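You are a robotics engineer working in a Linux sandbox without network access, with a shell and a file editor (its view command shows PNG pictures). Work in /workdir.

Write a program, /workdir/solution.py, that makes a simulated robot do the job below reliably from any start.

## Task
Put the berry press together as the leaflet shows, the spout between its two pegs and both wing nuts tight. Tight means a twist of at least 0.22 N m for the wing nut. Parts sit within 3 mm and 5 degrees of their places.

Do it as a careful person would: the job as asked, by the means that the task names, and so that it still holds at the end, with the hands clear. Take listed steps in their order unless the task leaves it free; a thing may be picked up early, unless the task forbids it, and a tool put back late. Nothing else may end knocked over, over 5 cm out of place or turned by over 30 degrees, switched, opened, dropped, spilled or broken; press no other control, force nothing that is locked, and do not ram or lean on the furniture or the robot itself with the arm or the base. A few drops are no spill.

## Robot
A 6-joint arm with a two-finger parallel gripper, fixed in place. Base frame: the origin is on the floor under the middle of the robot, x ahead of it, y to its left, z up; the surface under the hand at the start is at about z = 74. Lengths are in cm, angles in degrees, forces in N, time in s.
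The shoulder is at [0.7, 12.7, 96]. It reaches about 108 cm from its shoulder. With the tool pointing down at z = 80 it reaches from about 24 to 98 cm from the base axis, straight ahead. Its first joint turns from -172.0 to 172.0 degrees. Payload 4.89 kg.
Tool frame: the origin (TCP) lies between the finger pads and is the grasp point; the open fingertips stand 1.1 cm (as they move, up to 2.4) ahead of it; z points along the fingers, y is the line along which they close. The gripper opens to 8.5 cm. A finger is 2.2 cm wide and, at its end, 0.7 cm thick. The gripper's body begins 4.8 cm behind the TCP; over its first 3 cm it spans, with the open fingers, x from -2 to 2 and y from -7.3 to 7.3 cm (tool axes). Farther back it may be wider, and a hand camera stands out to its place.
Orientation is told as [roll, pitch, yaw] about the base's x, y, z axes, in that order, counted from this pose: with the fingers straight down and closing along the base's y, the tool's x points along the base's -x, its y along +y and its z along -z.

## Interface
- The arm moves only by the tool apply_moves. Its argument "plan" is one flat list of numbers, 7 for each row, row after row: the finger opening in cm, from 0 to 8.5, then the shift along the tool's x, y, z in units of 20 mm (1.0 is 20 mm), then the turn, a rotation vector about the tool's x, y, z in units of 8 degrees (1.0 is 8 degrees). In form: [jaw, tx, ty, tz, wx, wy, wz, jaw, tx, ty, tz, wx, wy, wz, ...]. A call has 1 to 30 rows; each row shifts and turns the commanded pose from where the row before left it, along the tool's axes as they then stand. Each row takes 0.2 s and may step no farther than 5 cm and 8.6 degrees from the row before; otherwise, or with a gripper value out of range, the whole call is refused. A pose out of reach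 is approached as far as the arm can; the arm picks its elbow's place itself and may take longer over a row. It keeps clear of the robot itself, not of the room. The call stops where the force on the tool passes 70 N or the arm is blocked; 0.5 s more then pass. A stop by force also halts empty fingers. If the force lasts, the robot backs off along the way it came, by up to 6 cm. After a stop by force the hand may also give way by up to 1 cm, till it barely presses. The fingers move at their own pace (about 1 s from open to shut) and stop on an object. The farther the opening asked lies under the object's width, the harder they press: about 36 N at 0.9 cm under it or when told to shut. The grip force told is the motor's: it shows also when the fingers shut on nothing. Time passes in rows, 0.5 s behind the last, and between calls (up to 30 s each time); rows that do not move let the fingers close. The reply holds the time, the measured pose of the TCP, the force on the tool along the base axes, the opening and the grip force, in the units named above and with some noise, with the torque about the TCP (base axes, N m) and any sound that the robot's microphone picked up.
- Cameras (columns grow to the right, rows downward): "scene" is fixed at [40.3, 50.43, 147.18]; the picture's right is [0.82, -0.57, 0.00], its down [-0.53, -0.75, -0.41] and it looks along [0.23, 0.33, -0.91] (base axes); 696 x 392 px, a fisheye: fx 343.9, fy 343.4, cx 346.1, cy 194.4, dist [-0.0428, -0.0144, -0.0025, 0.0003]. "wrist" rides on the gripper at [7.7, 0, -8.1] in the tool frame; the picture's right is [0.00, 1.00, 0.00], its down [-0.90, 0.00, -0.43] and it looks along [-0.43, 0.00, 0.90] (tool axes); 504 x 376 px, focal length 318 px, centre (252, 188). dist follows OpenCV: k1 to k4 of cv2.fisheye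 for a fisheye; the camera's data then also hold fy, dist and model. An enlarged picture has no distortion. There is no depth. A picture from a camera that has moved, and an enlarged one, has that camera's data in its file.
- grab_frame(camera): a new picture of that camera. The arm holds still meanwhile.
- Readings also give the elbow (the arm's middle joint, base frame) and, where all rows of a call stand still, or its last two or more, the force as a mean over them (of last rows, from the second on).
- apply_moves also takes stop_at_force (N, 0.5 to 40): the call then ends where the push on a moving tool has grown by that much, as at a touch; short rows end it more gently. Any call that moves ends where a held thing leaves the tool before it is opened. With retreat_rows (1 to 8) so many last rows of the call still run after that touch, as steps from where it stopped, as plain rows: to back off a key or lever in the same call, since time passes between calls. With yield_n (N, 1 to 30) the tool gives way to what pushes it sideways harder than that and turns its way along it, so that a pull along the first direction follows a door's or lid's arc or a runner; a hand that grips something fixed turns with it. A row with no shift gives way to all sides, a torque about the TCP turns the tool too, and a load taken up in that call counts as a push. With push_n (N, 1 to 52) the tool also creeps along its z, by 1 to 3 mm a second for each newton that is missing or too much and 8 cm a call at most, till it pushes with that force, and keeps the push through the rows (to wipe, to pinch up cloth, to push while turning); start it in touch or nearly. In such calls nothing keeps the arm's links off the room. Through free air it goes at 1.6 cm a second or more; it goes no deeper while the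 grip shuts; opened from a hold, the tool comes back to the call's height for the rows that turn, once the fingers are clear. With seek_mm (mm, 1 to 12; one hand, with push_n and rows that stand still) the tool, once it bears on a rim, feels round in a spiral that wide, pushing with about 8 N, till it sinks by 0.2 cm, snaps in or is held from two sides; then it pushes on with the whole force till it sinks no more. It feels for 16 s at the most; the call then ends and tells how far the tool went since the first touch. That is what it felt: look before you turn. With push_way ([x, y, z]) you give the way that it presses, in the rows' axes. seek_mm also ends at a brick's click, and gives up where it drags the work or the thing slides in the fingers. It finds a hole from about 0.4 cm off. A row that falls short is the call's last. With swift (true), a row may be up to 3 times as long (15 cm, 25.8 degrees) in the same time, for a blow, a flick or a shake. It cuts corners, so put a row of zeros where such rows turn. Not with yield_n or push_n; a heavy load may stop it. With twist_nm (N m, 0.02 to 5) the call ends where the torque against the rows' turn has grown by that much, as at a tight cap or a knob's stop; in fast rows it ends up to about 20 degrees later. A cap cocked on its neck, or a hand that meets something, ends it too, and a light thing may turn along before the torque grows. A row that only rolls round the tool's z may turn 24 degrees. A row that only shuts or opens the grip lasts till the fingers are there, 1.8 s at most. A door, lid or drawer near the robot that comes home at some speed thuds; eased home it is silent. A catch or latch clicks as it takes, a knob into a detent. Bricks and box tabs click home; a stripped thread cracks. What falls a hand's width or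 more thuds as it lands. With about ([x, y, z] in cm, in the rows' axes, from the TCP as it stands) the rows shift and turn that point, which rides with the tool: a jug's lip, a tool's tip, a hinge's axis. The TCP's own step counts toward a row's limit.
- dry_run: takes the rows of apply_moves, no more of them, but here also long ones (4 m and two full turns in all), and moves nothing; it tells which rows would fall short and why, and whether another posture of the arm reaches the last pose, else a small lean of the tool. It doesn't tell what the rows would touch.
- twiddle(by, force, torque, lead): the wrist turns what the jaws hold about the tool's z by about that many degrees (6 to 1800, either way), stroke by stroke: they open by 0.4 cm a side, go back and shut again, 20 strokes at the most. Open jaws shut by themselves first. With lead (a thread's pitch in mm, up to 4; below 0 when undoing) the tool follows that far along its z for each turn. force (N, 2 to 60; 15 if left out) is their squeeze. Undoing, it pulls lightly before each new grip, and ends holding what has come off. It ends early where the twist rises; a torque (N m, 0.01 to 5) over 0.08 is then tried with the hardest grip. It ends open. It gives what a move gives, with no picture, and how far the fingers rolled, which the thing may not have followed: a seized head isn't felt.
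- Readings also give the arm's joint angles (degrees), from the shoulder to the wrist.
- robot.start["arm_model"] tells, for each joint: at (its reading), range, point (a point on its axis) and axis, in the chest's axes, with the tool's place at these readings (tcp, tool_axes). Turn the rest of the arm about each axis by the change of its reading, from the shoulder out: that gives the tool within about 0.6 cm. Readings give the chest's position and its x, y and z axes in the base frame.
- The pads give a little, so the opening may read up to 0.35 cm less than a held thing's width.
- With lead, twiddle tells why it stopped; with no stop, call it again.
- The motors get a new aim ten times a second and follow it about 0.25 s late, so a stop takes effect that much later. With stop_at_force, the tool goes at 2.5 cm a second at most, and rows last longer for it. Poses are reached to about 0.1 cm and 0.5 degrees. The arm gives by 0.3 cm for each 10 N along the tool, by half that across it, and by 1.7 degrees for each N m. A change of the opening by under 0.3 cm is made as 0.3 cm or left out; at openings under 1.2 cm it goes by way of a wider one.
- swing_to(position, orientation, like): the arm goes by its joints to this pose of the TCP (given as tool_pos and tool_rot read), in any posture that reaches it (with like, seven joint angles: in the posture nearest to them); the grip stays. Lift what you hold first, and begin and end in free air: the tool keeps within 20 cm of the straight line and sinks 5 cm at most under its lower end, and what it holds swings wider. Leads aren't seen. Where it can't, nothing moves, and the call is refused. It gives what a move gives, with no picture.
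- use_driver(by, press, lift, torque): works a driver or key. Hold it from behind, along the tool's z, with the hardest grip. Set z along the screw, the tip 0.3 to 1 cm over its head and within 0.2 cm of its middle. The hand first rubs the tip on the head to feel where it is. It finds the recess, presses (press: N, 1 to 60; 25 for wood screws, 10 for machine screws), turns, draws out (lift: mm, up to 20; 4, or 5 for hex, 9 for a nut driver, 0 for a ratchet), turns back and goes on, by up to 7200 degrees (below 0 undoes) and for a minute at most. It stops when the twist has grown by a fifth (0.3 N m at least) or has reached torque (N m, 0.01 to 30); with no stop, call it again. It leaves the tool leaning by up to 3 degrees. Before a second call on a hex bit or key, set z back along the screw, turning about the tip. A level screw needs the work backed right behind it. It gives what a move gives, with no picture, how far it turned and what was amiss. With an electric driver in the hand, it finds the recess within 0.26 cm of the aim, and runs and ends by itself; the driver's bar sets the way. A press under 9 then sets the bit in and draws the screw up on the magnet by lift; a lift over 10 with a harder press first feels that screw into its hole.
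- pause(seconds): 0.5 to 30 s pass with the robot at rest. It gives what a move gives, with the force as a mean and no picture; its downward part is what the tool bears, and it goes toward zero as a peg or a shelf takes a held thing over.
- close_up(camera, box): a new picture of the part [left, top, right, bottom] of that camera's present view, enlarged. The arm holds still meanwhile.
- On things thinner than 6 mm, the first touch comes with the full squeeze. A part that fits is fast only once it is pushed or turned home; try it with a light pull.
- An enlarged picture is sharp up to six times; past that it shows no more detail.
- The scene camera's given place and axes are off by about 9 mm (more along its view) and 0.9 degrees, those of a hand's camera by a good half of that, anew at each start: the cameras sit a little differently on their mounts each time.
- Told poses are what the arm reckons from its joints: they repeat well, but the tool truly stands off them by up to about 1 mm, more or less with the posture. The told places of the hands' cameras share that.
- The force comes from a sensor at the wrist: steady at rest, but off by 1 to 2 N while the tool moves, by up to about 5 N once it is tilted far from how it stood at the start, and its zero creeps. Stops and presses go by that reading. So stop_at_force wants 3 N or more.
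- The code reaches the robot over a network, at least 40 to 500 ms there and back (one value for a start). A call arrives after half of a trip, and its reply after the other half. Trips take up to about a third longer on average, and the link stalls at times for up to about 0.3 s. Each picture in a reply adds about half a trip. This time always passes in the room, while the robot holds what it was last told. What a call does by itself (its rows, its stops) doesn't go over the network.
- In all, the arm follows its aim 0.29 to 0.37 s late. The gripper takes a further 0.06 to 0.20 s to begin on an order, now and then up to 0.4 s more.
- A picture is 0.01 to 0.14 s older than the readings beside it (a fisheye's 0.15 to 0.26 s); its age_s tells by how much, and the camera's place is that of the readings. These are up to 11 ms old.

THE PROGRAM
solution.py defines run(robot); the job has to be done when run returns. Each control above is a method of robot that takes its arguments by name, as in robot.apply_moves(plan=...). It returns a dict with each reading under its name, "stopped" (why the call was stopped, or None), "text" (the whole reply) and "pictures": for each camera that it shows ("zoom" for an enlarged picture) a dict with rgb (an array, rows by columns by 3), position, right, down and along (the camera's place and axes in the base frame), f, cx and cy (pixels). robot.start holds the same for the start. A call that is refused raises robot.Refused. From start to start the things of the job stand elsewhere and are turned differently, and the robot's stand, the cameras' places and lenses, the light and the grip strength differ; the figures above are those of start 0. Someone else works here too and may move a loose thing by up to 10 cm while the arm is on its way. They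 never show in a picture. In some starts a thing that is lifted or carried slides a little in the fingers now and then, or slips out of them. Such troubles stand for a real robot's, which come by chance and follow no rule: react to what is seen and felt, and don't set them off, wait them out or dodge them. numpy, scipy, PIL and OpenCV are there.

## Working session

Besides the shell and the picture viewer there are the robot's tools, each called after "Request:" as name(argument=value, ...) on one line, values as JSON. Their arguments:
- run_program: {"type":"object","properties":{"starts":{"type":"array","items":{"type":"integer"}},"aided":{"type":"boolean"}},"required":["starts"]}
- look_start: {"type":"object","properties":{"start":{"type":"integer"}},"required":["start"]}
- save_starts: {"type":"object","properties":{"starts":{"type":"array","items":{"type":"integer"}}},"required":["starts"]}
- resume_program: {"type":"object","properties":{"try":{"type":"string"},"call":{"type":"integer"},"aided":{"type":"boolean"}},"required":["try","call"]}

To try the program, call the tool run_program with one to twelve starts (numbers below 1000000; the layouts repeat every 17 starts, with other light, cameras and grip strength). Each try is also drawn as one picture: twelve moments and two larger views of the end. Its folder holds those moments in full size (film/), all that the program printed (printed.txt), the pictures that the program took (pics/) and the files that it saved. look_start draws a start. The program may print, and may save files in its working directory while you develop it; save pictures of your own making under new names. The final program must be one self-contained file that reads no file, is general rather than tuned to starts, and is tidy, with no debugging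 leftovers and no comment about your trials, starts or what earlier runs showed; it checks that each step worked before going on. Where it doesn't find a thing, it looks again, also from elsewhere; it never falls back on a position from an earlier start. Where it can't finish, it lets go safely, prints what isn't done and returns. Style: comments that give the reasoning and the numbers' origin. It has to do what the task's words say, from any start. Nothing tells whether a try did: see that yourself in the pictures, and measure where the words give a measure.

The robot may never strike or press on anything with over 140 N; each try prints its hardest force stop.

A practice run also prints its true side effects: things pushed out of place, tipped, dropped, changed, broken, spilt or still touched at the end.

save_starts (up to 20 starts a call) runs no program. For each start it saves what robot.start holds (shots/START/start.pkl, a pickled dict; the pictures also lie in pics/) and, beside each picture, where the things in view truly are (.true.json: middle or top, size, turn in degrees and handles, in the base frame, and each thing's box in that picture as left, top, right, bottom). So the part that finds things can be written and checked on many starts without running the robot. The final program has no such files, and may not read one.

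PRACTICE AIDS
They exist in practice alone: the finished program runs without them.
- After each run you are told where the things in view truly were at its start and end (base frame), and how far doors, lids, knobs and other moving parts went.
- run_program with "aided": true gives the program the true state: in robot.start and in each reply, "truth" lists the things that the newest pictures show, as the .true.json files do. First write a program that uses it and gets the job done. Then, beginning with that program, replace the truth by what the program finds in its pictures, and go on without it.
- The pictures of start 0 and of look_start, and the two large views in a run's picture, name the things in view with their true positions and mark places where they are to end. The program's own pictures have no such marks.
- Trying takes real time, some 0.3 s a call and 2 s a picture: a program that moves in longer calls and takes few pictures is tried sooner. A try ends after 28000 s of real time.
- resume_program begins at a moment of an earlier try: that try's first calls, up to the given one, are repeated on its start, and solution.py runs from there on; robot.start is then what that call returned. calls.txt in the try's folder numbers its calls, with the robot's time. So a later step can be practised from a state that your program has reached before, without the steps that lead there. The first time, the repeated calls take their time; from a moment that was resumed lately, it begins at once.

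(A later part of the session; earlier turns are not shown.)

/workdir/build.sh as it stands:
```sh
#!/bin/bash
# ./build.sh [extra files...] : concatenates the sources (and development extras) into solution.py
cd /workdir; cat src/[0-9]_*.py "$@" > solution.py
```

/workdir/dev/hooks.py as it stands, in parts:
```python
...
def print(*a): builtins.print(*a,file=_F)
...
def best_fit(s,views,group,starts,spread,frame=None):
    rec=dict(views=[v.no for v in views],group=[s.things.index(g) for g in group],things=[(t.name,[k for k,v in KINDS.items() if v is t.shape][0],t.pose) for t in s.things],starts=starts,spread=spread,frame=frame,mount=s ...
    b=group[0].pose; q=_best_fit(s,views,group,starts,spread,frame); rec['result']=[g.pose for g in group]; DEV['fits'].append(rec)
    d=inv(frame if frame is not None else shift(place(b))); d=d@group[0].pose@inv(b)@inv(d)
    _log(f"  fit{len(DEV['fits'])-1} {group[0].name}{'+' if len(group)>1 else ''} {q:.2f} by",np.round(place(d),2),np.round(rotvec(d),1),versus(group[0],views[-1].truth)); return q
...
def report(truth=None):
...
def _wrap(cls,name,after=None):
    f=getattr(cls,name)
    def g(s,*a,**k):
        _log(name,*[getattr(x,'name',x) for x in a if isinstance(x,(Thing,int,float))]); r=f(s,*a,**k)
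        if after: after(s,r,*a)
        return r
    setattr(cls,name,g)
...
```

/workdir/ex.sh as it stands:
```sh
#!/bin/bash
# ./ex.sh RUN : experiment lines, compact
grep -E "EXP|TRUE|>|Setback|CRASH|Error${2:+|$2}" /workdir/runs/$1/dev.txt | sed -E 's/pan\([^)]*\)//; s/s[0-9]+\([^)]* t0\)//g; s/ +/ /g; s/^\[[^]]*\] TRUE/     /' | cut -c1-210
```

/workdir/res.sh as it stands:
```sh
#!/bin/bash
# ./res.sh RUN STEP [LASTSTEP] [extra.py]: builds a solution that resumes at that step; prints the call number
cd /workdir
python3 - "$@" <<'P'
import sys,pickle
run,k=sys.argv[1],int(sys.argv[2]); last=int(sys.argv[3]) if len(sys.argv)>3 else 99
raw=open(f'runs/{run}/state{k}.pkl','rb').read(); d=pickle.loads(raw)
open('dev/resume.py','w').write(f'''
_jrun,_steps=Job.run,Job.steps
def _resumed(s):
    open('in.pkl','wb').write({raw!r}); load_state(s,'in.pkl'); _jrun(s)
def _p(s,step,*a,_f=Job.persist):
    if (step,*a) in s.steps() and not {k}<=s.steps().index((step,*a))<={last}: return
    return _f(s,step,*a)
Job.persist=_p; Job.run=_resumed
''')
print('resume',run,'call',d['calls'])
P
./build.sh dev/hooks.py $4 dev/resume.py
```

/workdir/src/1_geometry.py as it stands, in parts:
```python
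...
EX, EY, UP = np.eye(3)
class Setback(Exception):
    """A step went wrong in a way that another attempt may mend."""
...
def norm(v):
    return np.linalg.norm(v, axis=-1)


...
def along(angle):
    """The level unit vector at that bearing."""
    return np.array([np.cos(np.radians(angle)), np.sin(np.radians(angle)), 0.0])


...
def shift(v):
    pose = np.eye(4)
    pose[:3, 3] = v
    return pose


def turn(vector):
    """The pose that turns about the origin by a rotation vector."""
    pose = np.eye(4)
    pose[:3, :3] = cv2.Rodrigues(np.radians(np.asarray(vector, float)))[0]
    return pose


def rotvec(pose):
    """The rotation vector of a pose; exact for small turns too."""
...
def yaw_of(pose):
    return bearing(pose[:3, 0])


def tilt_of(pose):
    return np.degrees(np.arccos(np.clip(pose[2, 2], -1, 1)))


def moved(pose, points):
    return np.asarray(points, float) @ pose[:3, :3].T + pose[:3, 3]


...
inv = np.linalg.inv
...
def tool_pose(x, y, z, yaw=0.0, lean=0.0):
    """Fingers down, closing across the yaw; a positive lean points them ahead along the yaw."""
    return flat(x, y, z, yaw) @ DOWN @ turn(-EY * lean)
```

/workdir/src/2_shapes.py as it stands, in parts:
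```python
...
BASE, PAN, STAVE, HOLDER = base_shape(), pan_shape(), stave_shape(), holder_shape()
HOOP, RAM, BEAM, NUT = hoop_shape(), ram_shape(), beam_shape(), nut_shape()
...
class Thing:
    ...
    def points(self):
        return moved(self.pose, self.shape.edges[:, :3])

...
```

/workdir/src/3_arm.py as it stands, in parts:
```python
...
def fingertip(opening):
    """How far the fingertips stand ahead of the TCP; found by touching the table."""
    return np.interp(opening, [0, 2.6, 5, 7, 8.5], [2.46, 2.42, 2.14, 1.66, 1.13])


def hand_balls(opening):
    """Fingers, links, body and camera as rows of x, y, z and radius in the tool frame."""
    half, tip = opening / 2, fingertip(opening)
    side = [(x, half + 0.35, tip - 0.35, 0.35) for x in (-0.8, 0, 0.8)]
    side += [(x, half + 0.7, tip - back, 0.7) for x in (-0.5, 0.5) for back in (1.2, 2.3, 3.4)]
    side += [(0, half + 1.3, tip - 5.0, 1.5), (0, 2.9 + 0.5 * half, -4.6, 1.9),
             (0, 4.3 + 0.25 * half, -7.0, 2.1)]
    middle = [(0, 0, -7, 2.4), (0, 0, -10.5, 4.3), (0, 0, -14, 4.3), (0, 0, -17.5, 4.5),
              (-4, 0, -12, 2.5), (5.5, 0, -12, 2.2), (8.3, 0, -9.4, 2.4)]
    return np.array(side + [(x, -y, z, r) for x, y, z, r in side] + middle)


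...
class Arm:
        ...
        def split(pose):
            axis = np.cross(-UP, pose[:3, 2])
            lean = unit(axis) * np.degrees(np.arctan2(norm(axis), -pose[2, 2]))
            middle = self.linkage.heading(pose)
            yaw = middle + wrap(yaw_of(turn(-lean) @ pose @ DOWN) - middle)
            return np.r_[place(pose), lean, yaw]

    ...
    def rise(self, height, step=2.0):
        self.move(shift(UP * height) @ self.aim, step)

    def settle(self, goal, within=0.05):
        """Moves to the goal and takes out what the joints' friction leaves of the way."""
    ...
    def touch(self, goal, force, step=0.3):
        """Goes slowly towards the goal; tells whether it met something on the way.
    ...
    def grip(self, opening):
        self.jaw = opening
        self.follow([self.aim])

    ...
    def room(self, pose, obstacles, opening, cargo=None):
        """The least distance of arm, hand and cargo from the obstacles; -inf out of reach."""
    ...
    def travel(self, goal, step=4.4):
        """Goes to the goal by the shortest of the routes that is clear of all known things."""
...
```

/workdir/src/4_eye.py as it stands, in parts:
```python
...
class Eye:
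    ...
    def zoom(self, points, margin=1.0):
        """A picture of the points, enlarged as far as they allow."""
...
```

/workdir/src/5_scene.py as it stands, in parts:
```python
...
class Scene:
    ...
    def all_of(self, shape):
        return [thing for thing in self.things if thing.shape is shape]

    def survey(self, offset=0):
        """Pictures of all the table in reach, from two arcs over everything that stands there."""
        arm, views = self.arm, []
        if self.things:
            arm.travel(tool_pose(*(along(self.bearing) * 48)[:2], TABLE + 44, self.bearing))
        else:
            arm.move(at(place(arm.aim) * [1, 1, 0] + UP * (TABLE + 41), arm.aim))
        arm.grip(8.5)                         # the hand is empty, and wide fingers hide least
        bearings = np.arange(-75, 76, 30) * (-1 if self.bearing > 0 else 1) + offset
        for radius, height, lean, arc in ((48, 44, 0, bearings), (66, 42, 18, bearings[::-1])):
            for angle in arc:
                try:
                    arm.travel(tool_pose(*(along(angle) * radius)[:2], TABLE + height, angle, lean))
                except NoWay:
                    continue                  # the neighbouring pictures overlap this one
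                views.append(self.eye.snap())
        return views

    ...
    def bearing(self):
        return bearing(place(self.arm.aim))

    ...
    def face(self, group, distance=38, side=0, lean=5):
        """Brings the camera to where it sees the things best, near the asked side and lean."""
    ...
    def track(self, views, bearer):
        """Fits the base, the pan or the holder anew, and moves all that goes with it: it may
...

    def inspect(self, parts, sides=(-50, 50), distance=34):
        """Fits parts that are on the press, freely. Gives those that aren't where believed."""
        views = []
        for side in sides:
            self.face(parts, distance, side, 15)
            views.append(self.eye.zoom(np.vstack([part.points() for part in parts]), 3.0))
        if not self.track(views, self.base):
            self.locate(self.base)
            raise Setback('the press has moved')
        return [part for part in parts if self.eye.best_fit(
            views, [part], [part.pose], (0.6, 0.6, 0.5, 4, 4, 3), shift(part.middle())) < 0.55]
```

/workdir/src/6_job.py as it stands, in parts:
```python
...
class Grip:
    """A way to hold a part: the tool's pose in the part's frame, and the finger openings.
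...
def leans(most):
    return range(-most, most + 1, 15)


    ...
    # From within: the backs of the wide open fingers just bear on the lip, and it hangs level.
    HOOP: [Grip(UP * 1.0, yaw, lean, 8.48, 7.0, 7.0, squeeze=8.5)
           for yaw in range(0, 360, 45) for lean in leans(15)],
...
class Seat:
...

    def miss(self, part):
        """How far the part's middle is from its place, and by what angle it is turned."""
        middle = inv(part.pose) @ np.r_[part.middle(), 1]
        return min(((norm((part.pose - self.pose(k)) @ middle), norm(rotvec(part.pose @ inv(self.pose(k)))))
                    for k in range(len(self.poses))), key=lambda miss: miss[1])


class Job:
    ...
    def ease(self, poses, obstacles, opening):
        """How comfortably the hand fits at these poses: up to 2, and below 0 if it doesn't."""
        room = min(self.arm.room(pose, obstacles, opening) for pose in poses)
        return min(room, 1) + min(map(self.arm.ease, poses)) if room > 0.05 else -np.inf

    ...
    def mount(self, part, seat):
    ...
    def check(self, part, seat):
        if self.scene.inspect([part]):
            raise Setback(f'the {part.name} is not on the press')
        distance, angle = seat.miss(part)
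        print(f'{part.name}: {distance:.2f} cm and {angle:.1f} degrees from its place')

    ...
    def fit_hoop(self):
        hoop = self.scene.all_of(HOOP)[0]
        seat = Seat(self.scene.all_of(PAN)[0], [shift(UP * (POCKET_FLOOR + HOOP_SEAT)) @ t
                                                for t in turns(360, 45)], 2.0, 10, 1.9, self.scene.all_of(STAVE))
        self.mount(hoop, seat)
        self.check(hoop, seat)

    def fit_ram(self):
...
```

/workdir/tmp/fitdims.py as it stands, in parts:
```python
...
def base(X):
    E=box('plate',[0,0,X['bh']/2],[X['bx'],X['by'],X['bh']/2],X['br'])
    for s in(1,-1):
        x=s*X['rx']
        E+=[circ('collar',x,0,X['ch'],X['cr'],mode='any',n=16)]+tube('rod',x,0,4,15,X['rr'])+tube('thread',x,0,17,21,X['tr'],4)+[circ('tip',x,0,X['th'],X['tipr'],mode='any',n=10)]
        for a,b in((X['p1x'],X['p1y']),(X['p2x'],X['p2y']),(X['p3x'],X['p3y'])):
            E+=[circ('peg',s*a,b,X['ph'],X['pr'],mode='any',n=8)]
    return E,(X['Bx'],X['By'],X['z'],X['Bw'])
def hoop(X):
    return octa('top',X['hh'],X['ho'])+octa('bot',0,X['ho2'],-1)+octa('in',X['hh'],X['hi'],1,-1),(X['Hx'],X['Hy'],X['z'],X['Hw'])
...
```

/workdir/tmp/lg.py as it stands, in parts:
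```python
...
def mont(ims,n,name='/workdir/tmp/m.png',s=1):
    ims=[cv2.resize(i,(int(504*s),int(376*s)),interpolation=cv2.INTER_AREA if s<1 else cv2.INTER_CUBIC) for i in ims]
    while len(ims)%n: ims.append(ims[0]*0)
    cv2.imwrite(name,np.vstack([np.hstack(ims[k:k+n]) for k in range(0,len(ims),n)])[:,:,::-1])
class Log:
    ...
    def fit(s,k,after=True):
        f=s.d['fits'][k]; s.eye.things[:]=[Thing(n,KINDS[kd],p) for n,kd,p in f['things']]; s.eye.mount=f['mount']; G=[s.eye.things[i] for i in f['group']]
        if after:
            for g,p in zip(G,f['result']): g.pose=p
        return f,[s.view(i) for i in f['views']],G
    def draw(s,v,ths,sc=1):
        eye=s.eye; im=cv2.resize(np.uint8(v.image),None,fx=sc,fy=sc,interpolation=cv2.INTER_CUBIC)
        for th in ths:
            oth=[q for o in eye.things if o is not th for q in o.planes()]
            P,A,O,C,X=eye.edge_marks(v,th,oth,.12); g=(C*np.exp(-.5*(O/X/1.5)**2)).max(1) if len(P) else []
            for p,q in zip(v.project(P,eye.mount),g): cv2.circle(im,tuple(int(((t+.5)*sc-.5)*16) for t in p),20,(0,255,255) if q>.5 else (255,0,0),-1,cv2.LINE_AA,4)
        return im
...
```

View /workdir/tmp/m.png

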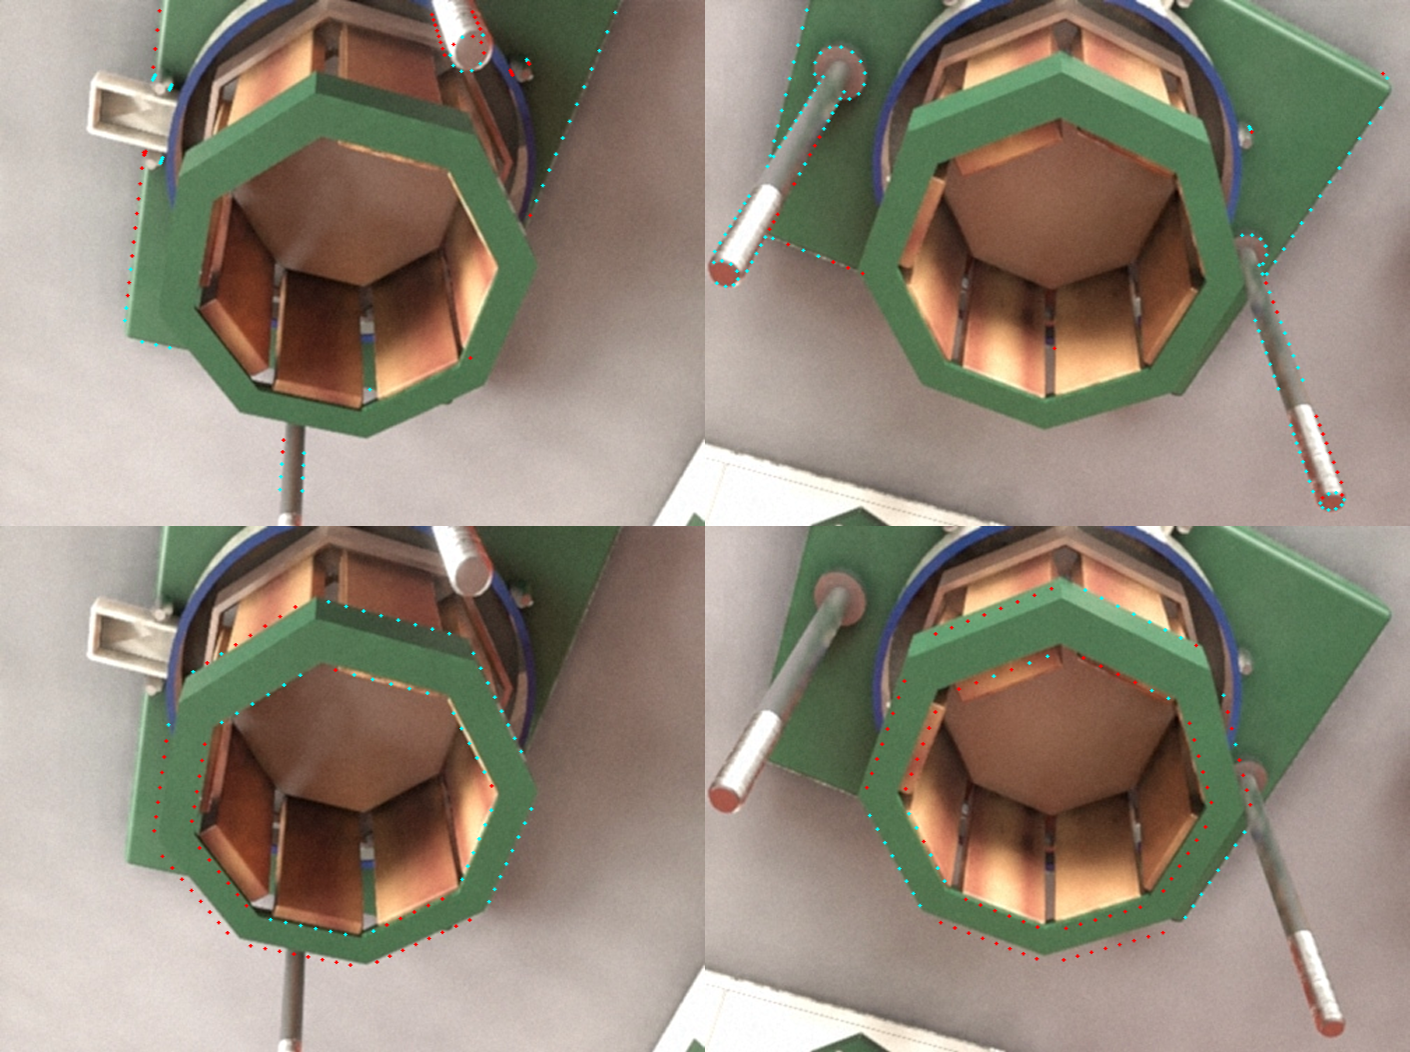

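```bash
cd /workdir && python3 - <<'E'
def sub(f,a,b):
    s=open(f).read(); assert s.count(a)==1,(f,a,s.count(a)); open(f,'w').write(s.replace(a,b))
s=open('src/5_scene.py').read(); k=s.index('    def inspect(')
s=s[:k]+'''    def inspect(self, parts, sides=(-50, 50), distance=30):
        """Looks at parts on the press from two sides, and gives the views."""
        views = []
        for side in sides:
            self.face(parts, distance, side, 15)
            views.append(self.eye.zoom(np.vstack([part.points() for part in parts]), 3.0))
        if not self.track(views, self.base):
            raise Setback('the press is not where it was')
        return views

    def measure(self, views, part, starts=()):
        """Fits a part on the press; tells whether it is there. A stave can only lean."""
        before = part.pose
        if part.shape is STAVE:
            spread, frame = (0.15, 0.1, 0.05, 5, 1, 1), part.pose
        else:
            spread, frame = (0.5, 0.5, 0.5, 3, 3, 3), shift(part.middle())
        if self.eye.best_fit(views, [part], [before, *starts], spread, frame) > 0.5:
            return True
        part.pose = before
        return False
'''
open('src/5_scene.py','w').write(s)
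sub('src/6_job.py','''    def miss(self, part):
        """How far the part's middle is from its place, and by what angle it is turned."""
        middle = inv(part.pose) @ np.r_[part.middle(), 1]
        return min(((norm((part.pose - self.pose(k)) @ middle), norm(rotvec(part.pose @ inv(self.pose(k)))))
                    for k in range(len(self.poses))), key=lambda miss: miss[1])
''','''    def nearest(self, part):
        return min(map(self.pose, range(len(self.poses))),
                   key=lambda pose: norm(rotvec(part.pose @ inv(pose))))

    def miss(self, part):
        """How far the part's middle is from its place, and by what angle it leans."""
        middle = part.middle()
        return norm(moved(self.nearest(part) @ inv(part.pose), middle) - middle), tilt_of(part.pose)
''')
sub('src/6_job.py','''        if self.scene.inspect([part]):
''','''        if not self.scene.measure(self.scene.inspect([part]), part):
''')
sub('src/6_job.py','''        self.mount(hoop, seat)
        self.check(hoop, seat)
''','''        if hoop not in self.scene.press:
            self.mount(hoop, seat)
        self.seat_hoop(hoop, seat)

    def seat_hoop(self, hoop, seat):
        """The hoop binds on one stave before it is home. Let go, it tips away from that stave
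        and takes it along; and staves that lean in stay so under its weight."""
        scene = self.scene
        staves = scene.all_of(STAVE)
        for _ in range(5):
            views, home = scene.inspect([hoop]), seat.nearest(hoop)
            tipped = [home @ shift(along(a) * -0.8 + UP * 0.45) @ turn(along(a - 90) * 5)
                      for a in range(0, 360, 45)]
            if not scene.measure(views, hoop, [home] + tipped):
                raise Setback('the hoop is not on the staves')
            for stave in staves:
                scene.measure(views, stave)
            top = [along(a) * 6.0 + UP * 2.3 for a in range(0, 360, 45)]
            here, there = moved(hoop.pose, top), moved(home, top)
            high = (here - there)[:, 2].argmax()
            print('EXP', np.round(seat.miss(hoop), 2), np.round((here - there)[high], 2), [round(tilt_of(s.pose), 1) for s in staves])
            if here[high, 2] > there[high, 2] + 0.25:
                self.press_down(here[high], there[high], [hoop] + staves)
            elif seat.miss(hoop)[0] < 0.2 and max(tilt_of(stave.pose) for stave in staves) < 1.8:
                return
            hoop.pose = home
            self.spread(home)
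        raise Setback('the hoop does not settle on the staves')

    def roomiest(self, options, skip, opening):
        """Of some lists of poses, the one that leaves the hand most room."""
        obstacles = self.arm.obstacles(skip)
        scores = [self.ease(poses, obstacles, opening) for poses in options]
        if max(scores) < 0:
            raise Setback('there is no room for the hand')
        return options[np.argmax(scores)]

    def press_down(self, here, there, skip):
        """Draws a point of a part over its place with the shut fingertips, and presses it home."""
        arm, over = self.arm, np.r_[there[:2], here[2] - 0.35]
        above, first, drawn, last = self.roomiest(
            [[tool_pose(*(point + UP * fingertip(0)), yaw)
              for point in (here + 3 * UP, here - 0.1 * UP, over, there - 0.6 * UP)]
             for yaw in range(0, 360, 30)], skip, 0)
        arm.travel(shift(UP * 5) @ above)
        arm.grip(0.0)
        arm.settle(above)
        arm.touch(first, 8)
        arm.touch(drawn, 20, 0.15)
        arm.touch(last, 15, 0.15)
        arm.rise(4.0, 1.5)

    def spread(self, home):
        """Sets each pair of staves upright, with the backs of the fingers on the basket's axis.

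        Opened by 8.2 cm they span the 10.4 cm between two upright staves.
        """
        arm = self.arm
        middle = moved(home, UP * 2.3)
        poses = self.roomiest([[tool_pose(*middle, yaw_of(home) + first - 45 * k) for k in range(4)]
                               for first in range(0, 360, 45)],
                              self.scene.all_of(STAVE) + self.scene.all_of(HOOP), 8.2)
        arm.travel(shift(UP * 4) @ poses[0])
        arm.grip(5.0)
        if arm.touch(poses[0], 6, 0.5):
            raise Setback('the fingers met something in the basket')
        for pose in poses:
            arm.settle(pose)
            arm.grip(8.2)
            arm.grip(5.0)
        arm.rise(4.0, 1.5)
''')
E
cat > dev/exp.py <<'E'
def st(s,tag):
    arm=s.arm; r=arm.reading; T=arm.robot.grab_frame(camera='wrist')['truth']
    print('EXP',tag,r['tool_pos'],'gap',r['finger_gap'],r['grasp_force'],r['ft_force']); report(T)
for n in ('press_down','spread'): _wrap(Job,n,lambda s,*a,n=n:st(s,n))
ATTEMPTS=1
E
./res.sh 045_start1 10 10 dev/exp.py
```

```text
resume 045_start1 call 268
```

Request:
resume_program(try="045_start1", call=268, aided=true)

```text
start 1: the program ran to its end; ended at 486 s after 37 calls; force stops 0; side effects: none; picture: runs/049_start1/film.png
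truly, at the start (base frame, cm): juice pan middle [56.1, -51.0, 75.4], turned -91.0 degrees; press stave middle [54.8, 9.1, 80.3], turned -31.0 degrees; press stave middle [52.3, 4.8, 80.3], turned -31.0 degrees; press stave middle [49.7, 0.5, 80.3], turned -31.0 degrees; press stave middle [47.2, -3.8, 80.3], turned -31.0 degrees; press stave middle [60.7, 5.7, 80.3], turned -31.0 degrees; press stave middle [58.1, 1.4, 80.3], turned -31.0 degrees; press stave middle [55.6, -2.9, 80.3], turned -31.0 degrees; press stave middle [53.0, -7.2, 80.3], turned -31.0 degrees; basket hoop middle [82.9, -2.0, 75.1], turned -20.0 degrees; press ram middle [83.8, 15.7, 80.0], turned 17.0 degrees; press beam middle [60.8, -63.8, 75.1], turned 2.0 degrees; wing nut middle [52.1, -75.9, 75.2], turned 32.0 degrees; stave holder middle [53.9, 1.0, 75.4], turned -121.0 degrees
truly, at the end (base frame, cm): juice pan middle [57.7, -28.4, 78.0], turned -90.0 degrees; press stave middle [53.9, -28.4, 82.5], turned 90.0 degrees; press stave middle [55.7, -24.7, 82.5], turned 45.0 degrees; press stave middle [63.5, -32.5, 82.5], turned -135.0 degrees; press stave middle [59.5, -23.1, 82.5], turned 0.0 degrees; press stave middle [55.4, -32.4, 82.5], turned -46.0 degrees; press stave middle [63.5, -24.6, 82.5], turned -45.0 degrees; press stave middle [65.1, -28.5, 82.5], turned -90.0 degrees; press stave middle [59.5, -34.1, 82.5], turned 179.0 degrees; basket hoop middle [59.8, -29.2, 87.2], turned -90.0 degrees; press ram middle [83.8, 15.7, 80.0], turned 17.0 degrees; press beam middle [60.8, -63.8, 75.1], turned 2.0 degrees; wing nut middle [52.1, -75.9, 75.2], turned 32.0 degrees; berry press base middle [59.5, -28.5, 84.8], turned -90.0 degrees
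CRASH  1387, in roomiest
    raise Setback('there is no room for the hand')
<run_path>.Setback: there is no room for the hand
```

```bash
cd /workdir && ./ex.sh 049_start1 "fit.* hoop"
```

```text
[274 443s v2] fit0 hoop 0.84 by [-0.36 0.04 0. ] [ 0. 0. -10.7] err(-0.05,-0.05,0.05 w0.3 t0.0/0)
[278 447s v3] fit1 hoop 0.71 by [0. 0.02 0. ] [0. 0. 0.] err(-0.05,-0.03,0.05 w0.4 t0.0/0)
[290 466s v5] fit2 hoop 0.93 by [-0. -0.04 -0.25] [ 0.1 0.4 -0. ] err(-0.10,-0.02,0.11 w0.1 t0.3/0)
[293 468s v5] > stopped in row 10: FORCE [59.33, -28.45, 88.47] [-1.5, -2.0, 0.8] -0.04 8.52
      hoop(0.63,0.37,-0.00 w-0 t0) s135(-0.01,-0.08,-0.1 t1) s180(-0.23,-0.08,-0.1 t4) s225(-0.33,-0.11,-0.1 t4) s270(-0.17,-0.18,-0.1 t2) s90(-0.03,0.06,-0.1 t1)
[303 484s v7] fit5 hoop 0.87 by [ 0.34 -0.66 -0.05] [ 0. -0.1 -0.1] err(-0.06,-0.02,-0.02 w0.1 t0.3/0)
EXP [0.74 0.3 ] [ 0.34 -0.67 -0.04] [np.float64(0.9), np.float64(1.3), np.float64(0.4), np.float64(0.1), np.float64(0.6), np.float64(1.4), np.float64(1.7), np.float64(0.4)]
Setback: there is no room for the hand.
CRASH n persist
 raise Setback('there is no room for the hand')
<run_path>.Setback: there is no room for the hand
      hoop(0.63,0.37,-0.00 w-0 t0) s135(-0.01,-0.08,-0.1 t1) s180(-0.23,-0.08,-0.1 t4) s225(-0.33,-0.11,-0.1 t4) s270(-0.17,-0.18,-0.1 t2) s90(-0.03,0.06,-0.1 t1)
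```

```bash
cd /workdir && python3 - <<'E'
def sub(f,a,b):
    s=open(f).read(); assert s.count(a)==1,(f,a,s.count(a)); open(f,'w').write(s.replace(a,b))
sub('src/3_arm.py','''              (-4, 0, -12, 2.5), (5.5, 0, -12, 2.2), (8.3, 0, -9.4, 2.4)]
    return np.array(side + [(x, -y, z, r) for x, y, z, r in side] + middle)
''','''              (-4, 0, -12, 2.5), (5.5, 0, -12, 2.2)]
    side += [(x, 0.75, z, 1.15) for x, z in ((7.35, -8.45), (8.7, -8.45), (8, -10.4), (9.35, -9.8))]
    return np.array(side + [(x, -y, z, r) for x, y, z, r in side] + middle)
''')
s=open('src/3_arm.py').read()
s=s.replace("((7.35, -8.45), (8.7, -8.45), (8, -10.4), (9.35, -9.8))","((7.35, -9.1), (8.7, -9.1), (8, -10.4), (9.35, -9.8))".replace("(7.35, -9.1), (8.7, -9.1), (8, -10.4), (9.35, -9.8)","(7.35, -8.5), (8.7, -9.1), (8, -9.8), (9.35, -10.5)"))
open('src/3_arm.py','w').write(s)
E
grep "fit.* stave" runs/049_start1/dev.txt | cut -c1-140
cat > tmp/t_st.py <<'E'
exec(open('/workdir/tmp/lg.py').read().split("if __name__")[0])
L=Log('049_start1'); f,V,G=L.fit(13); S=[t for t in L.eye.things if t.shape is STAVE]
mont([L.draw(v,S,2) for v in V],2,s=2)
E
python3 tmp/t_st.py
```

```text
[303 484s v7]   fit6 stave 0.83 by [ 0.02  0.   -0.  ] [-0.8  0.   0. ] err(-0.05,-0.09,0.09 w1.1 t0.9/0)
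[303 484s v7]   fit7 stave 0.60 by [-0.03  0.    0.  ] [-1.3  0.1 -0. ] err(-0.07,0.10,0.07 w0.1 t1.3/4)
[303 484s v7]   fit8 stave 0.81 by [ 0.01 -0.   -0.  ] [-0.2  0.  -0. ] err(-0.00,-0.04,0.10 w0.1 t0.4/1)
[303 484s v7]   fit9 stave 0.85 by [0.08 0.01 0.  ] [0.2 0.2 0.1] err(0.03,-0.03,0.11 w0.2 t0.1/0)
[303 484s v7]   fit10 stave 0.82 by [-0.04  0.01  0.  ] [-0.6 -0.2 -0. ] err(-0.06,-0.01,0.09 w0.1 t0.6/1)
[303 484s v7]   fit11 stave 0.76 by [-0.08  0.01 -0.  ] [-1.6 -0.2 -0. ] err(-0.14,0.11,0.06 w0.1 t1.4/4)
[303 484s v7]   fit12 stave 0.52 by [-0.02  0.    0.  ] [-1.6 -0.1  0. ] err(-0.09,-0.34,0.08 w1.1 t1.7/0)
[303 484s v7]   fit13 stave 0.74 by [ 0.  0. -0.] [-0.6  0.  -0. ] err(-0.13,-0.18,0.06 w0.1 t0.4/2)
```

View /workdir/tmp/m.png

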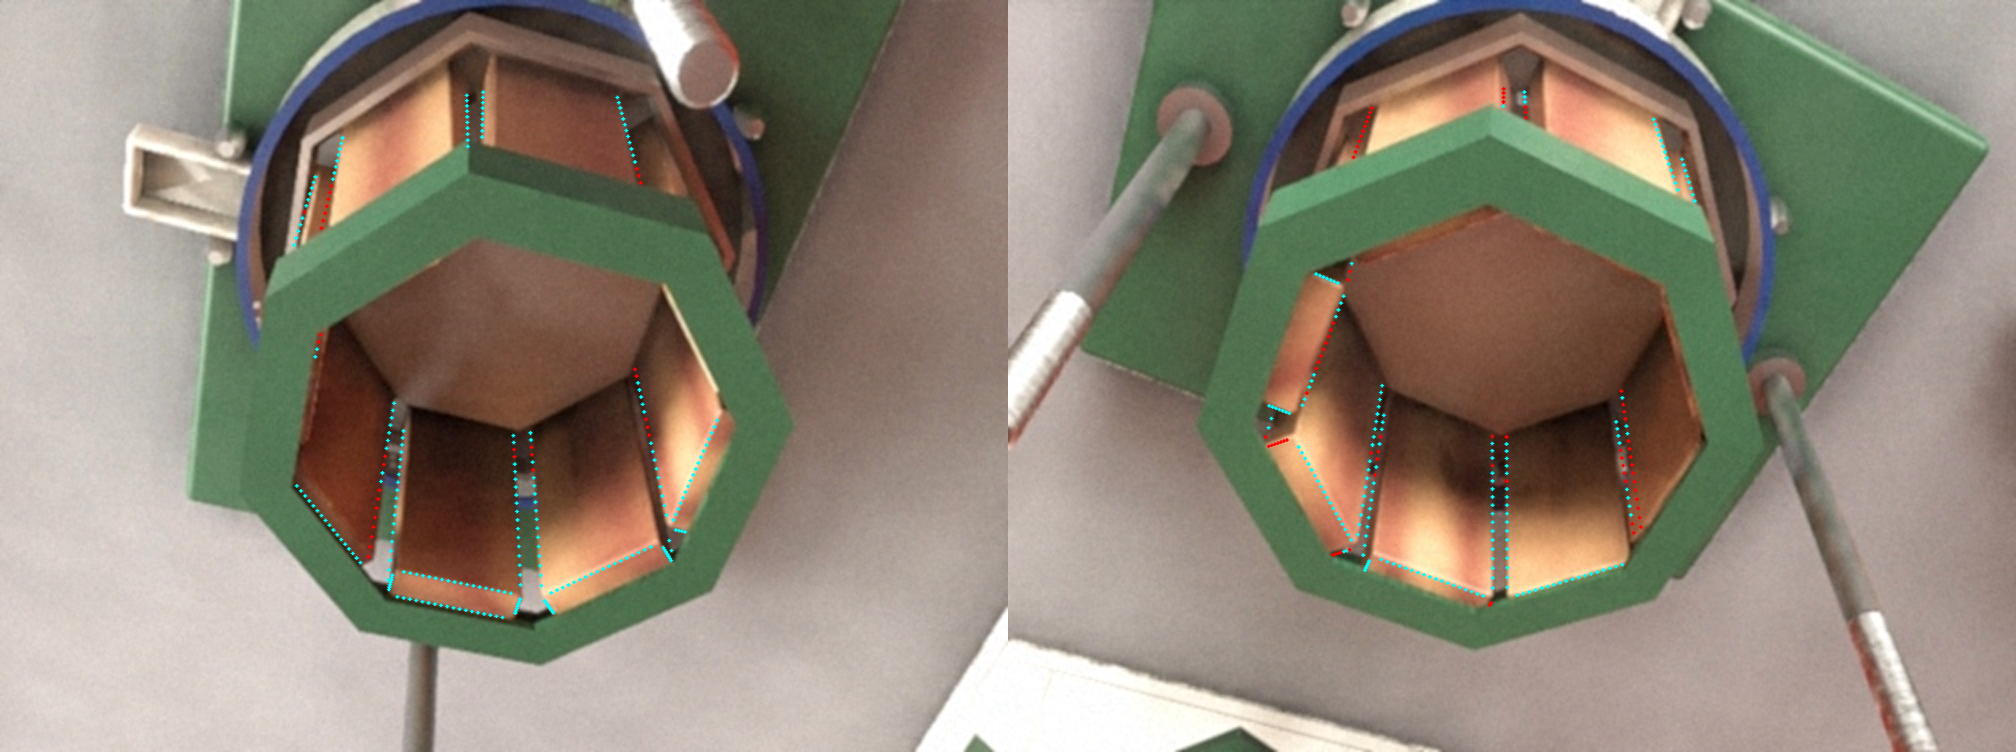

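```bash
cd /workdir && python3 - <<'E'
def sub(f,a,b):
    s=open(f).read(); assert s.count(a)==1,(f,a,s.count(a)); open(f,'w').write(s.replace(a,b))
sub('src/5_scene.py','''    def inspect(self, parts, sides=(-50, 50), distance=30):
        """Looks at parts on the press from two sides, and gives the views."""
        views = []
        for side in sides:
            self.face(parts, distance, side, 15)
''','''    def inspect(self, parts):
        """Looks at parts on the press from two sides and from straight above; gives the views."""
        views = []
        for side, lean in ((-50, 15), (50, 15), (0, -13)):
            self.face(parts, 30, side, lean)
''')
sub('src/6_job.py','''[round(tilt_of(s.pose), 1) for s in staves])''','''{round(bearing(moved(inv(scene.base.pose), s.middle())) / 45) * 45 % 360: float(round(tilt_of(s.pose), 1)) for s in staves})''')
E
./res.sh 045_start1 10 10 dev/exp.py
```

```text
resume 045_start1 call 268
```

Request:
resume_program(try="045_start1", call=268, aided=true)

```text
start 1: the program ran to its end; ended at 706 s after 178 calls; force stops 0; side effects: none; picture: runs/050_start1/film.png
truly, at the start (base frame, cm): juice pan middle [56.1, -51.0, 75.4], turned -91.0 degrees; press stave middle [54.8, 9.1, 80.3], turned -31.0 degrees; press stave middle [52.3, 4.8, 80.3], turned -31.0 degrees; press stave middle [49.7, 0.5, 80.3], turned -31.0 degrees; press stave middle [47.2, -3.8, 80.3], turned -31.0 degrees; press stave middle [60.7, 5.7, 80.3], turned -31.0 degrees; press stave middle [58.1, 1.4, 80.3], turned -31.0 degrees; press stave middle [55.6, -2.9, 80.3], turned -31.0 degrees; press stave middle [53.0, -7.2, 80.3], turned -31.0 degrees; basket hoop middle [82.9, -2.0, 75.1], turned -20.0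 degrees; press ram middle [83.8, 15.7, 80.0], turned 17.0 degrees; press beam middle [60.8, -63.8, 75.1], turned 2.0 degrees; wing nut middle [52.1, -75.9, 75.2], turned 32.0 degrees; stave holder middle [53.9, 1.0, 75.4], turned -121.0 degrees
truly, at the end (base frame, cm): juice pan middle [57.7, -28.5, 78.0], turned -90.0 degrees; press stave middle [53.8, -28.4, 82.5], turned 89.0 degrees; press stave middle [55.5, -24.5, 82.5], turned 45.0 degrees; press stave middle [63.5, -32.5, 82.5], turned -135.0 degrees; press stave middle [59.5, -22.8, 82.5], turned 0.0 degrees; press stave middle [55.4, -32.5, 82.5], turned -45.0 degrees; press stave middle [63.5, -24.5, 82.5], turned -45.0 degrees; press stave middle [65.1, -28.5, 82.5], turned -91.0 degrees; press stave middle [59.5, -34.2, 82.5], turned 180.0 degrees; basket hoop middle [59.3, -28.6, 87.2], turned -90.0 degrees; press ram middle [83.8, 15.7, 80.0], turned 17.0 degrees; press beam middle [60.8, -63.8, 75.1], turned 2.0 degrees; wing nut middle [52.1, -75.9, 75.2], turned 32.0 degrees; berry press base middle [59.5, -28.5, 84.8], turned -90.0 degrees; leaflet middle [95.4, -38.6, 87.3], turned -86.0 degrees
```

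```bash
cd /workdir && ./ex.sh 050_start1 "fit.* hoop"
```

```text
[274 443s v2] fit0 hoop 0.85 by [-0.37 0.05 0. ] [ 0. 0. -10.7] err(-0.05,-0.05,0.05 w0.3 t0.0/0)
[278 447s v3] fit1 hoop 0.76 by [0. 0.01 0. ] [ 0. 0. -0.] err(-0.05,-0.04,0.05 w0.3 t0.0/0)
[290 466s v5] fit2 hoop 0.93 by [ 0.09 -0.03 -0.22] [ 0.3 0.1 -0.1] err(-0.01,0.04,0.07 w-0.2 t0.2/0)
[295 470s v5] > stopped in row 10: FORCE [59.47, -28.52, 88.6] [-1.1, -1.3, 1.5] 0.0 8.52
      hoop(0.53,0.54,0.02 w-1 t0) s180(-0.23,-0.04,-0.0 t3) s225(-0.30,-0.08,-0.0 t5) s270(-0.24,-0.17,-0.0 t3) s90(0.04,0.07,-0.0 t1)
[308 490s v8] fit5 hoop 0.81 by [ 0.51 -0.58 -0.02] [-0. 0.1 -0.6] err(-0.05,-0.04,-0.00 w0.4 t0.1/0)
EXP [0.78 0.13] [ 0.51 -0.52 -0. ] {0: 0.4, 180: 2.3, 90: 0.1, 45: 0.4, 135: 0.3, 225: 1.6, 315: 0.3, 270: 0.6}
EXP spread [59.38, -28.5, 92.38] gap 5.0 0.0 [0.1, -0.3, 0.0]
      hoop(0.23,-0.06,0.02 w-0 t0) s135(-0.04,-0.05,-0.0 t1) s180(-0.13,-0.04,-0.0 t2) s225(-0.02,-0.08,-0.0 t1) 
      hoop(0.23,-0.04,0.05 w-0 t0) s135(-0.02,-0.06,0.0 t1) s180(-0.13,-0.06,0.0 t2) s225(-0.03,-0.09,0.0 t1) 
[336 538s v11] fit15 hoop 0.81 by [-0.03 -0.28 0.02] [ 0.1 -0.3 -0.2] err(-0.01,-0.04,-0.01 w-0.2 t0.4/0)
EXP [0.28 0.45] [-0.01 -0.3 0.05] {0: 0.3, 180: 0.8, 90: 0.5, 45: 0.4, 135: 0.3, 225: 0.1, 315: 0.3, 270: 0.5}
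EXP spread [59.38, -28.55, 92.32] gap 5.04 0.0 [0.6, -0.3, 0.1]
      hoop(0.23,0.06,0.05 w-0 t0) s135(-0.02,-0.06,0.0 t1) s180(-0.13,-0.06,0.0 t2) s225(-0.03,-0.09,0.0 t1) 
      hoop(0.24,0.05,0.08 w-0 t0) s135(-0.04,-0.06,0.0 t1) s180(-0.14,-0.05,0.0 t2) s225(-0.03,-0.08,0.0 t1) 
[368 590s v14] fit25 hoop 0.83 by [ 0. -0.29 0.05] [-0.1 -0.2 -0.1] err(-0.07,-0.04,0.00 w-0.1 t0.4/0)
EXP [0.29 0.39] [-0.01 -0.29 0.07] {0: 0.1, 180: 0.8, 90: 0.7, 45: 0.5, 135: 0.1, 225: 1.2, 315: 0.3, 270: 0.5}
EXP spread [59.38, -28.54, 92.34] gap 5.0 0.0 [0.5, 0.1, 0.4]
      hoop(0.04,-0.05,0.08 w-0 t1) s135(-0.04,-0.06,0.0 t1) s180(0.06,-0.05,0.0 t1) s90(0.05,-0.04,0.0 t1)
      hoop(0.05,-0.06,0.09 w-0 t1) s135(-0.05,-0.07,0.0 t1) s180(0.05,-0.05,0.0 t1) s90(0.04,-0.05,0.0 t1)
[405 647s v17] fit35 hoop 0.78 by [-0.1 -0.14 0.14] [-0.3 -0.6 -0.2] err(-0.07,-0.08,0.08 w-0.2 t0.9/1)
EXP [0.22 0.93] [-0.13 -0.15 0.21] {0: 0.3, 180: 0.2, 90: 0.5, 45: 0.6, 135: 0.2, 225: 0.1, 315: 0.3, 270: 0.4}
EXP spread [59.45, -28.54, 92.28] gap 5.08 0.1 [0.3, -0.1, 0.4]
      hoop(0.05,-0.16,0.09 w-0 t1) s90(-0.06,0.05,0.0 t1)
      hoop(0.04,-0.14,0.10 w0 t1) s90(-0.04,0.07,0.0 t1)
[444 704s v20] fit45 hoop 0.79 by [-0.11 -0.04 0.13] [-0.4 -0.7 -0.3] err(0.01,0.01,0.06 w-0.4 t1.0/1)
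EXP [0.18 0.97] [-0.14 -0.06 0.21] {0: 0.2, 180: 0.2, 90: 0.4, 45: 0.6, 135: 0.7, 225: 0.7, 315: 0.3, 270: 0.4}
      hoop(0.04,-0.14,0.10 w0 t1) s90(-0.04,0.07,0.0 t1)
```

```bash
cd /workdir && python3 - <<'E'
def sub(f,a,b):
    s=open(f).read(); assert s.count(a)==1,(f,a,s.count(a)); open(f,'w').write(s.replace(a,b))
sub('src/6_job.py','''        Opened by 8.2 cm they span the 10.4 cm between two upright staves.
''','''        Wide open they span the hoop's lip, 0.3 cm more than two upright staves leave.
''')
sub('src/6_job.py','''self.scene.all_of(HOOP), 8.2)''','''self.scene.all_of(HOOP), 8.5)''')
sub('src/6_job.py','''            arm.grip(8.2)
''','''            arm.grip(8.5)
            st(self, 'open')
''')
sub('src/6_job.py','''moved(home, UP * 2.3)
''','''moved(home, UP * 2.0)
''')
E
./res.sh 045_start1 10 10 dev/exp.py
```

```text
resume 045_start1 call 268
```

Request:
resume_program(try="045_start1", call=268, aided=true)

```text
start 1: the program ran to its end; ended at 602 s after 120 calls; force stops 0; side effects: none; picture: runs/051_start1/film.png
truly, at the start (base frame, cm): juice pan middle [56.1, -51.0, 75.4], turned -91.0 degrees; press stave middle [54.8, 9.1, 80.3], turned -31.0 degrees; press stave middle [52.3, 4.8, 80.3], turned -31.0 degrees; press stave middle [49.7, 0.5, 80.3], turned -31.0 degrees; press stave middle [47.2, -3.8, 80.3], turned -31.0 degrees; press stave middle [60.7, 5.7, 80.3], turned -31.0 degrees; press stave middle [58.1, 1.4, 80.3], turned -31.0 degrees; press stave middle [55.6, -2.9, 80.3], turned -31.0 degrees; press stave middle [53.0, -7.2, 80.3], turned -31.0 degrees; basket hoop middle [82.9, -2.0, 75.1], turned -20.0 degrees; press ram middle [83.8, 15.7, 80.0], turned 17.0 degrees; press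 beam middle [60.8, -63.8, 75.1], turned 2.0 degrees; wing nut middle [52.1, -75.9, 75.2], turned 32.0 degrees; stave holder middle [53.9, 1.0, 75.4], turned -121.0 degrees
truly, at the end (base frame, cm): juice pan middle [57.6, -28.5, 78.0], turned -90.0 degrees; press stave middle [53.8, -28.4, 82.5], turned 88.0 degrees; press stave middle [55.5, -24.4, 82.5], turned 43.0 degrees; press stave middle [63.5, -32.5, 82.5], turned -136.0 degrees; press stave middle [59.4, -22.8, 82.5], turned -2.0 degrees; press stave middle [55.4, -32.4, 82.5], turned -46.0 degrees; press stave middle [63.5, -24.5, 82.5], turned -47.0 degrees; press stave middle [65.1, -28.5, 82.5], turned -91.0 degrees; press stave middle [59.5, -34.2, 82.5], turned 179.0 degrees; basket hoop middle [59.4, -28.6, 87.2], turned -92.0 degrees; press ram middle [83.8, 15.7, 80.0], turned 17.0 degrees; press beam middle [60.8, -63.8, 75.1], turned 2.0 degrees; wing nut middle [52.1, -75.9, 75.2], turned 32.0 degrees; berry press base middle [59.5, -28.5, 84.8], turned -90.0 degrees; leaflet middle [95.4, -38.6, 87.3], turned -86.0 degrees
```

```bash
cd /workdir && ./ex.sh 051_start1 | head -60
```

```text
[293 468s v5] > stopped in row 10: FORCE [59.44, -28.53, 88.36] [0.3, -0.5, -1.6] 0.0 8.44
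      hoop(0.45,0.54,0.02 w-0 t0) s180(-0.15,-0.04,-0.0 t3) s225(-0.32,-0.21,-0.0 t4) s270(-0.34,-0.15,-0.0 t3) 
EXP [0.75 0.13] [ 0.55 -0.46 0.03] {0: 0.5, 180: 1.9, 90: 0.6, 45: 0.1, 135: 0.7, 225: 0.2, 315: 0.6, 270: 0.5}
EXP open [59.47, -28.55, 87.92] gap 8.48 0.1 [0.2, -0.5, -1.6]
      hoop(0.45,0.54,0.12 w-1 t0) s180(-0.15,-0.04,-0.0 t3) s225(-0.32,-0.21,-0.0 t4) s270(-0.24,-0.15,-0.0 t3) s315(-0.04,-0.08,0.1 t1) 
EXP open [59.46, -28.55, 88.05] gap 8.48 0.0 [-0.1, 0.0, -1.8]
      hoop(0.45,0.14,0.32 w-1 t1) s135(-0.05,0.08,0.4 t1) s180(-0.15,-0.04,-0.0 t3) s225(-0.11,-0.14,-0.0 t3) s90(0.14,-0.05,-0.0 t2)
EXP open [59.46, -28.55, 88.0] gap 8.48 0.1 [0.0, 0.1, -2.1]
      hoop(0.15,0.04,0.32 w-1 t2) s135(0.09,0.22,0.4 t2) s180(-0.05,-0.04,-0.0 t1) s225(-0.04,-0.21,0.2 t1) s45(0.09,0.06,-0.0 t2) 
EXP open [59.41, -28.59, 88.03] gap 8.48 0.0 [0.1, -0.3, -2.0]
      hoop(0.05,0.14,0.12 w-2 t1) s0(0.05,0.04,-0.0 t1) s225(0.03,-0.14,-0.0 t1) s270(-0.04,-0.15,-0.0 t1) 
EXP spread [59.4, -28.57, 92.11] gap 4.96 0.2 [0.4, -0.4, 0.0]
      hoop(0.15,0.14,0.02 w-2 t0) s0(0.05,0.04,-0.0 t1) s180(0.05,-0.04,-0.0 t1) s225(-0.04,-0.21,-0.0 t1) s270(-0.04,-0.15,-0.0 t1) 
      hoop(0.16,0.12,0.05 w-2 t0) s0(0.06,0.02,-0.0 t1) s180(0.04,-0.02,-0.0 t1) s225(-0.03,-0.18,-0.0 t1) s270(-0.02,-0.14,-0.0 t1) 
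EXP [0.23 0.53] [ 0.05 -0.15 0.03] {0: 1.4, 180: 0.3, 90: 0.3, 45: 0.1, 135: 0.8, 225: 1.2, 315: 0.7, 270: 0.6}
EXP open [59.47, -28.47, 88.04] gap 8.48 0.0 [0.8, 0.0, -2.0]
      hoop(0.06,0.12,0.05 w-1 t0) s135(0.07,0.09,-0.0 t1) s225(-0.03,-0.18,-0.0 t1) s270(-0.02,-0.14,-0.0 t1) 
EXP open [59.48, -28.5, 87.95] gap 8.48 0.1 [1.1, -0.1, -2.3]
      hoop(0.16,0.02,0.05 w-1 t1) s180(0.04,0.08,0.1 t1) s225(0.04,-0.11,-0.0 t1) s90(0.02,0.04,0.1 t1)
EXP open [59.4, -28.49, 87.97] gap 8.48 0.0 [0.1, 0.0, -1.8]
      hoop(0.06,0.02,0.15 w-2 t1) s45(-0.06,0.04,-0.0 t1) 
EXP open [59.52, -28.55, 87.99] gap 8.48 0.0 [0.3, -0.4, -1.3]
      hoop(-0.04,0.02,0.15 w-2 t1) s0(-0.04,0.02,-0.0 t1) 
EXP spread [59.45, -28.46, 92.07] gap 4.96 0.0 [-0.1, -0.2, 0.4]
      hoop(0.06,-0.08,0.05 w-2 t1) 
      hoop(0.04,-0.07,0.07 w-2 t1) 
EXP [0.12 0.62] [-0.19 -0.22 0.13] {0: 0.4, 180: 0.6, 90: 0.4, 45: 0.1, 135: 0.5, 225: 0.3, 315: 0.5, 270: 1.2}
      hoop(0.04,-0.07,0.07 w-2 t1) 
```

```bash
cd /workdir && python3 - <<'E'
def sub(f,a,b):
    s=open(f).read(); assert s.count(a)==1,(f,a,s.count(a)); open(f,'w').write(s.replace(a,b))
sub('src/6_job.py','''        Wide open they span the hoop's lip, 0.3 cm more than two upright staves leave.
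''','''        Opened by 8.35 cm they span a little more than the 10.4 cm between two upright staves.
''')
sub('src/6_job.py','''            arm.grip(8.5)
            st(self, 'open')
''','''            arm.grip(8.35)
''')
sub('src/6_job.py','''moved(home, UP * 2.0)
''','''moved(home, UP * 2.1)
''')
sub('src/6_job.py','''Grip(UP * 1.0, yaw, lean, 8.48''','''Grip(UP * 1.3, yaw, lean, 8.48''')
E
./res.sh 045_start1 10 99 dev/exp.py
```

```text
resume 045_start1 call 268
```

Request:
resume_program(try="045_start1", call=268, aided=true)

```text
start 1: the program ran to its end; ended at 1177 s after 450 calls; force stops 0; side effects: none; picture: runs/052_start1/film.png
truly, at the start (base frame, cm): juice pan middle [56.1, -51.0, 75.4], turned -91.0 degrees; press stave middle [54.8, 9.1, 80.3], turned -31.0 degrees; press stave middle [52.3, 4.8, 80.3], turned -31.0 degrees; press stave middle [49.7, 0.5, 80.3], turned -31.0 degrees; press stave middle [47.2, -3.8, 80.3], turned -31.0 degrees; press stave middle [60.7, 5.7, 80.3], turned -31.0 degrees; press stave middle [58.1, 1.4, 80.3], turned -31.0 degrees; press stave middle [55.6, -2.9, 80.3], turned -31.0 degrees; press stave middle [53.0, -7.2, 80.3], turned -31.0 degrees; basket hoop middle [82.9, -2.0, 75.1], turned -20.0 degrees; press ram middle [83.8, 15.7, 80.0], turned 17.0 degrees; press beam middle [60.8, -63.8, 75.1], turned 2.0 degrees; wing nut middle [52.1, -75.9, 75.2], turned 32.0 degrees; stave holder middle [53.9, 1.0, 75.4], turned -121.0 degrees
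truly, at the end (base frame, cm): juice pan middle [57.7, -28.5, 78.0], turned -90.0 degrees; press stave middle [53.8, -28.4, 82.5], turned 90.0 degrees; press stave middle [55.4, -24.4, 82.5], turned 45.0 degrees; press stave middle [63.4, -32.5, 82.5], turned -135.0 degrees; press stave middle [59.5, -22.8, 82.5], turned 1.0 degrees; press stave middle [55.4, -32.4, 82.5], turned -45.0 degrees; press stave middle [63.6, -24.5, 82.5], turned -44.0 degrees; press stave middle [65.1, -28.5, 82.5], turned -90.0 degrees; press stave middle [59.5, -34.2, 82.5], turned -179.0 degrees; basket hoop middle [59.4, -28.4, 87.1], turned -90.0 degrees; press ram middle [59.4, -28.5, 84.8], turned -73.0 degrees; press beam middle [59.5, -28.6, 91.9], turned -90.0 degrees; wing nut middle [59.5, -18.1, 94.1], turned -68.0 degrees; wing nut middle [59.5, -38.9, 94.2], turned 11.0 degrees; berry press base middle [59.5, -28.5, 84.8], turned -90.0 degrees; leaflet middle [95.4, -38.6, 87.3], turned -86.0 degrees
```

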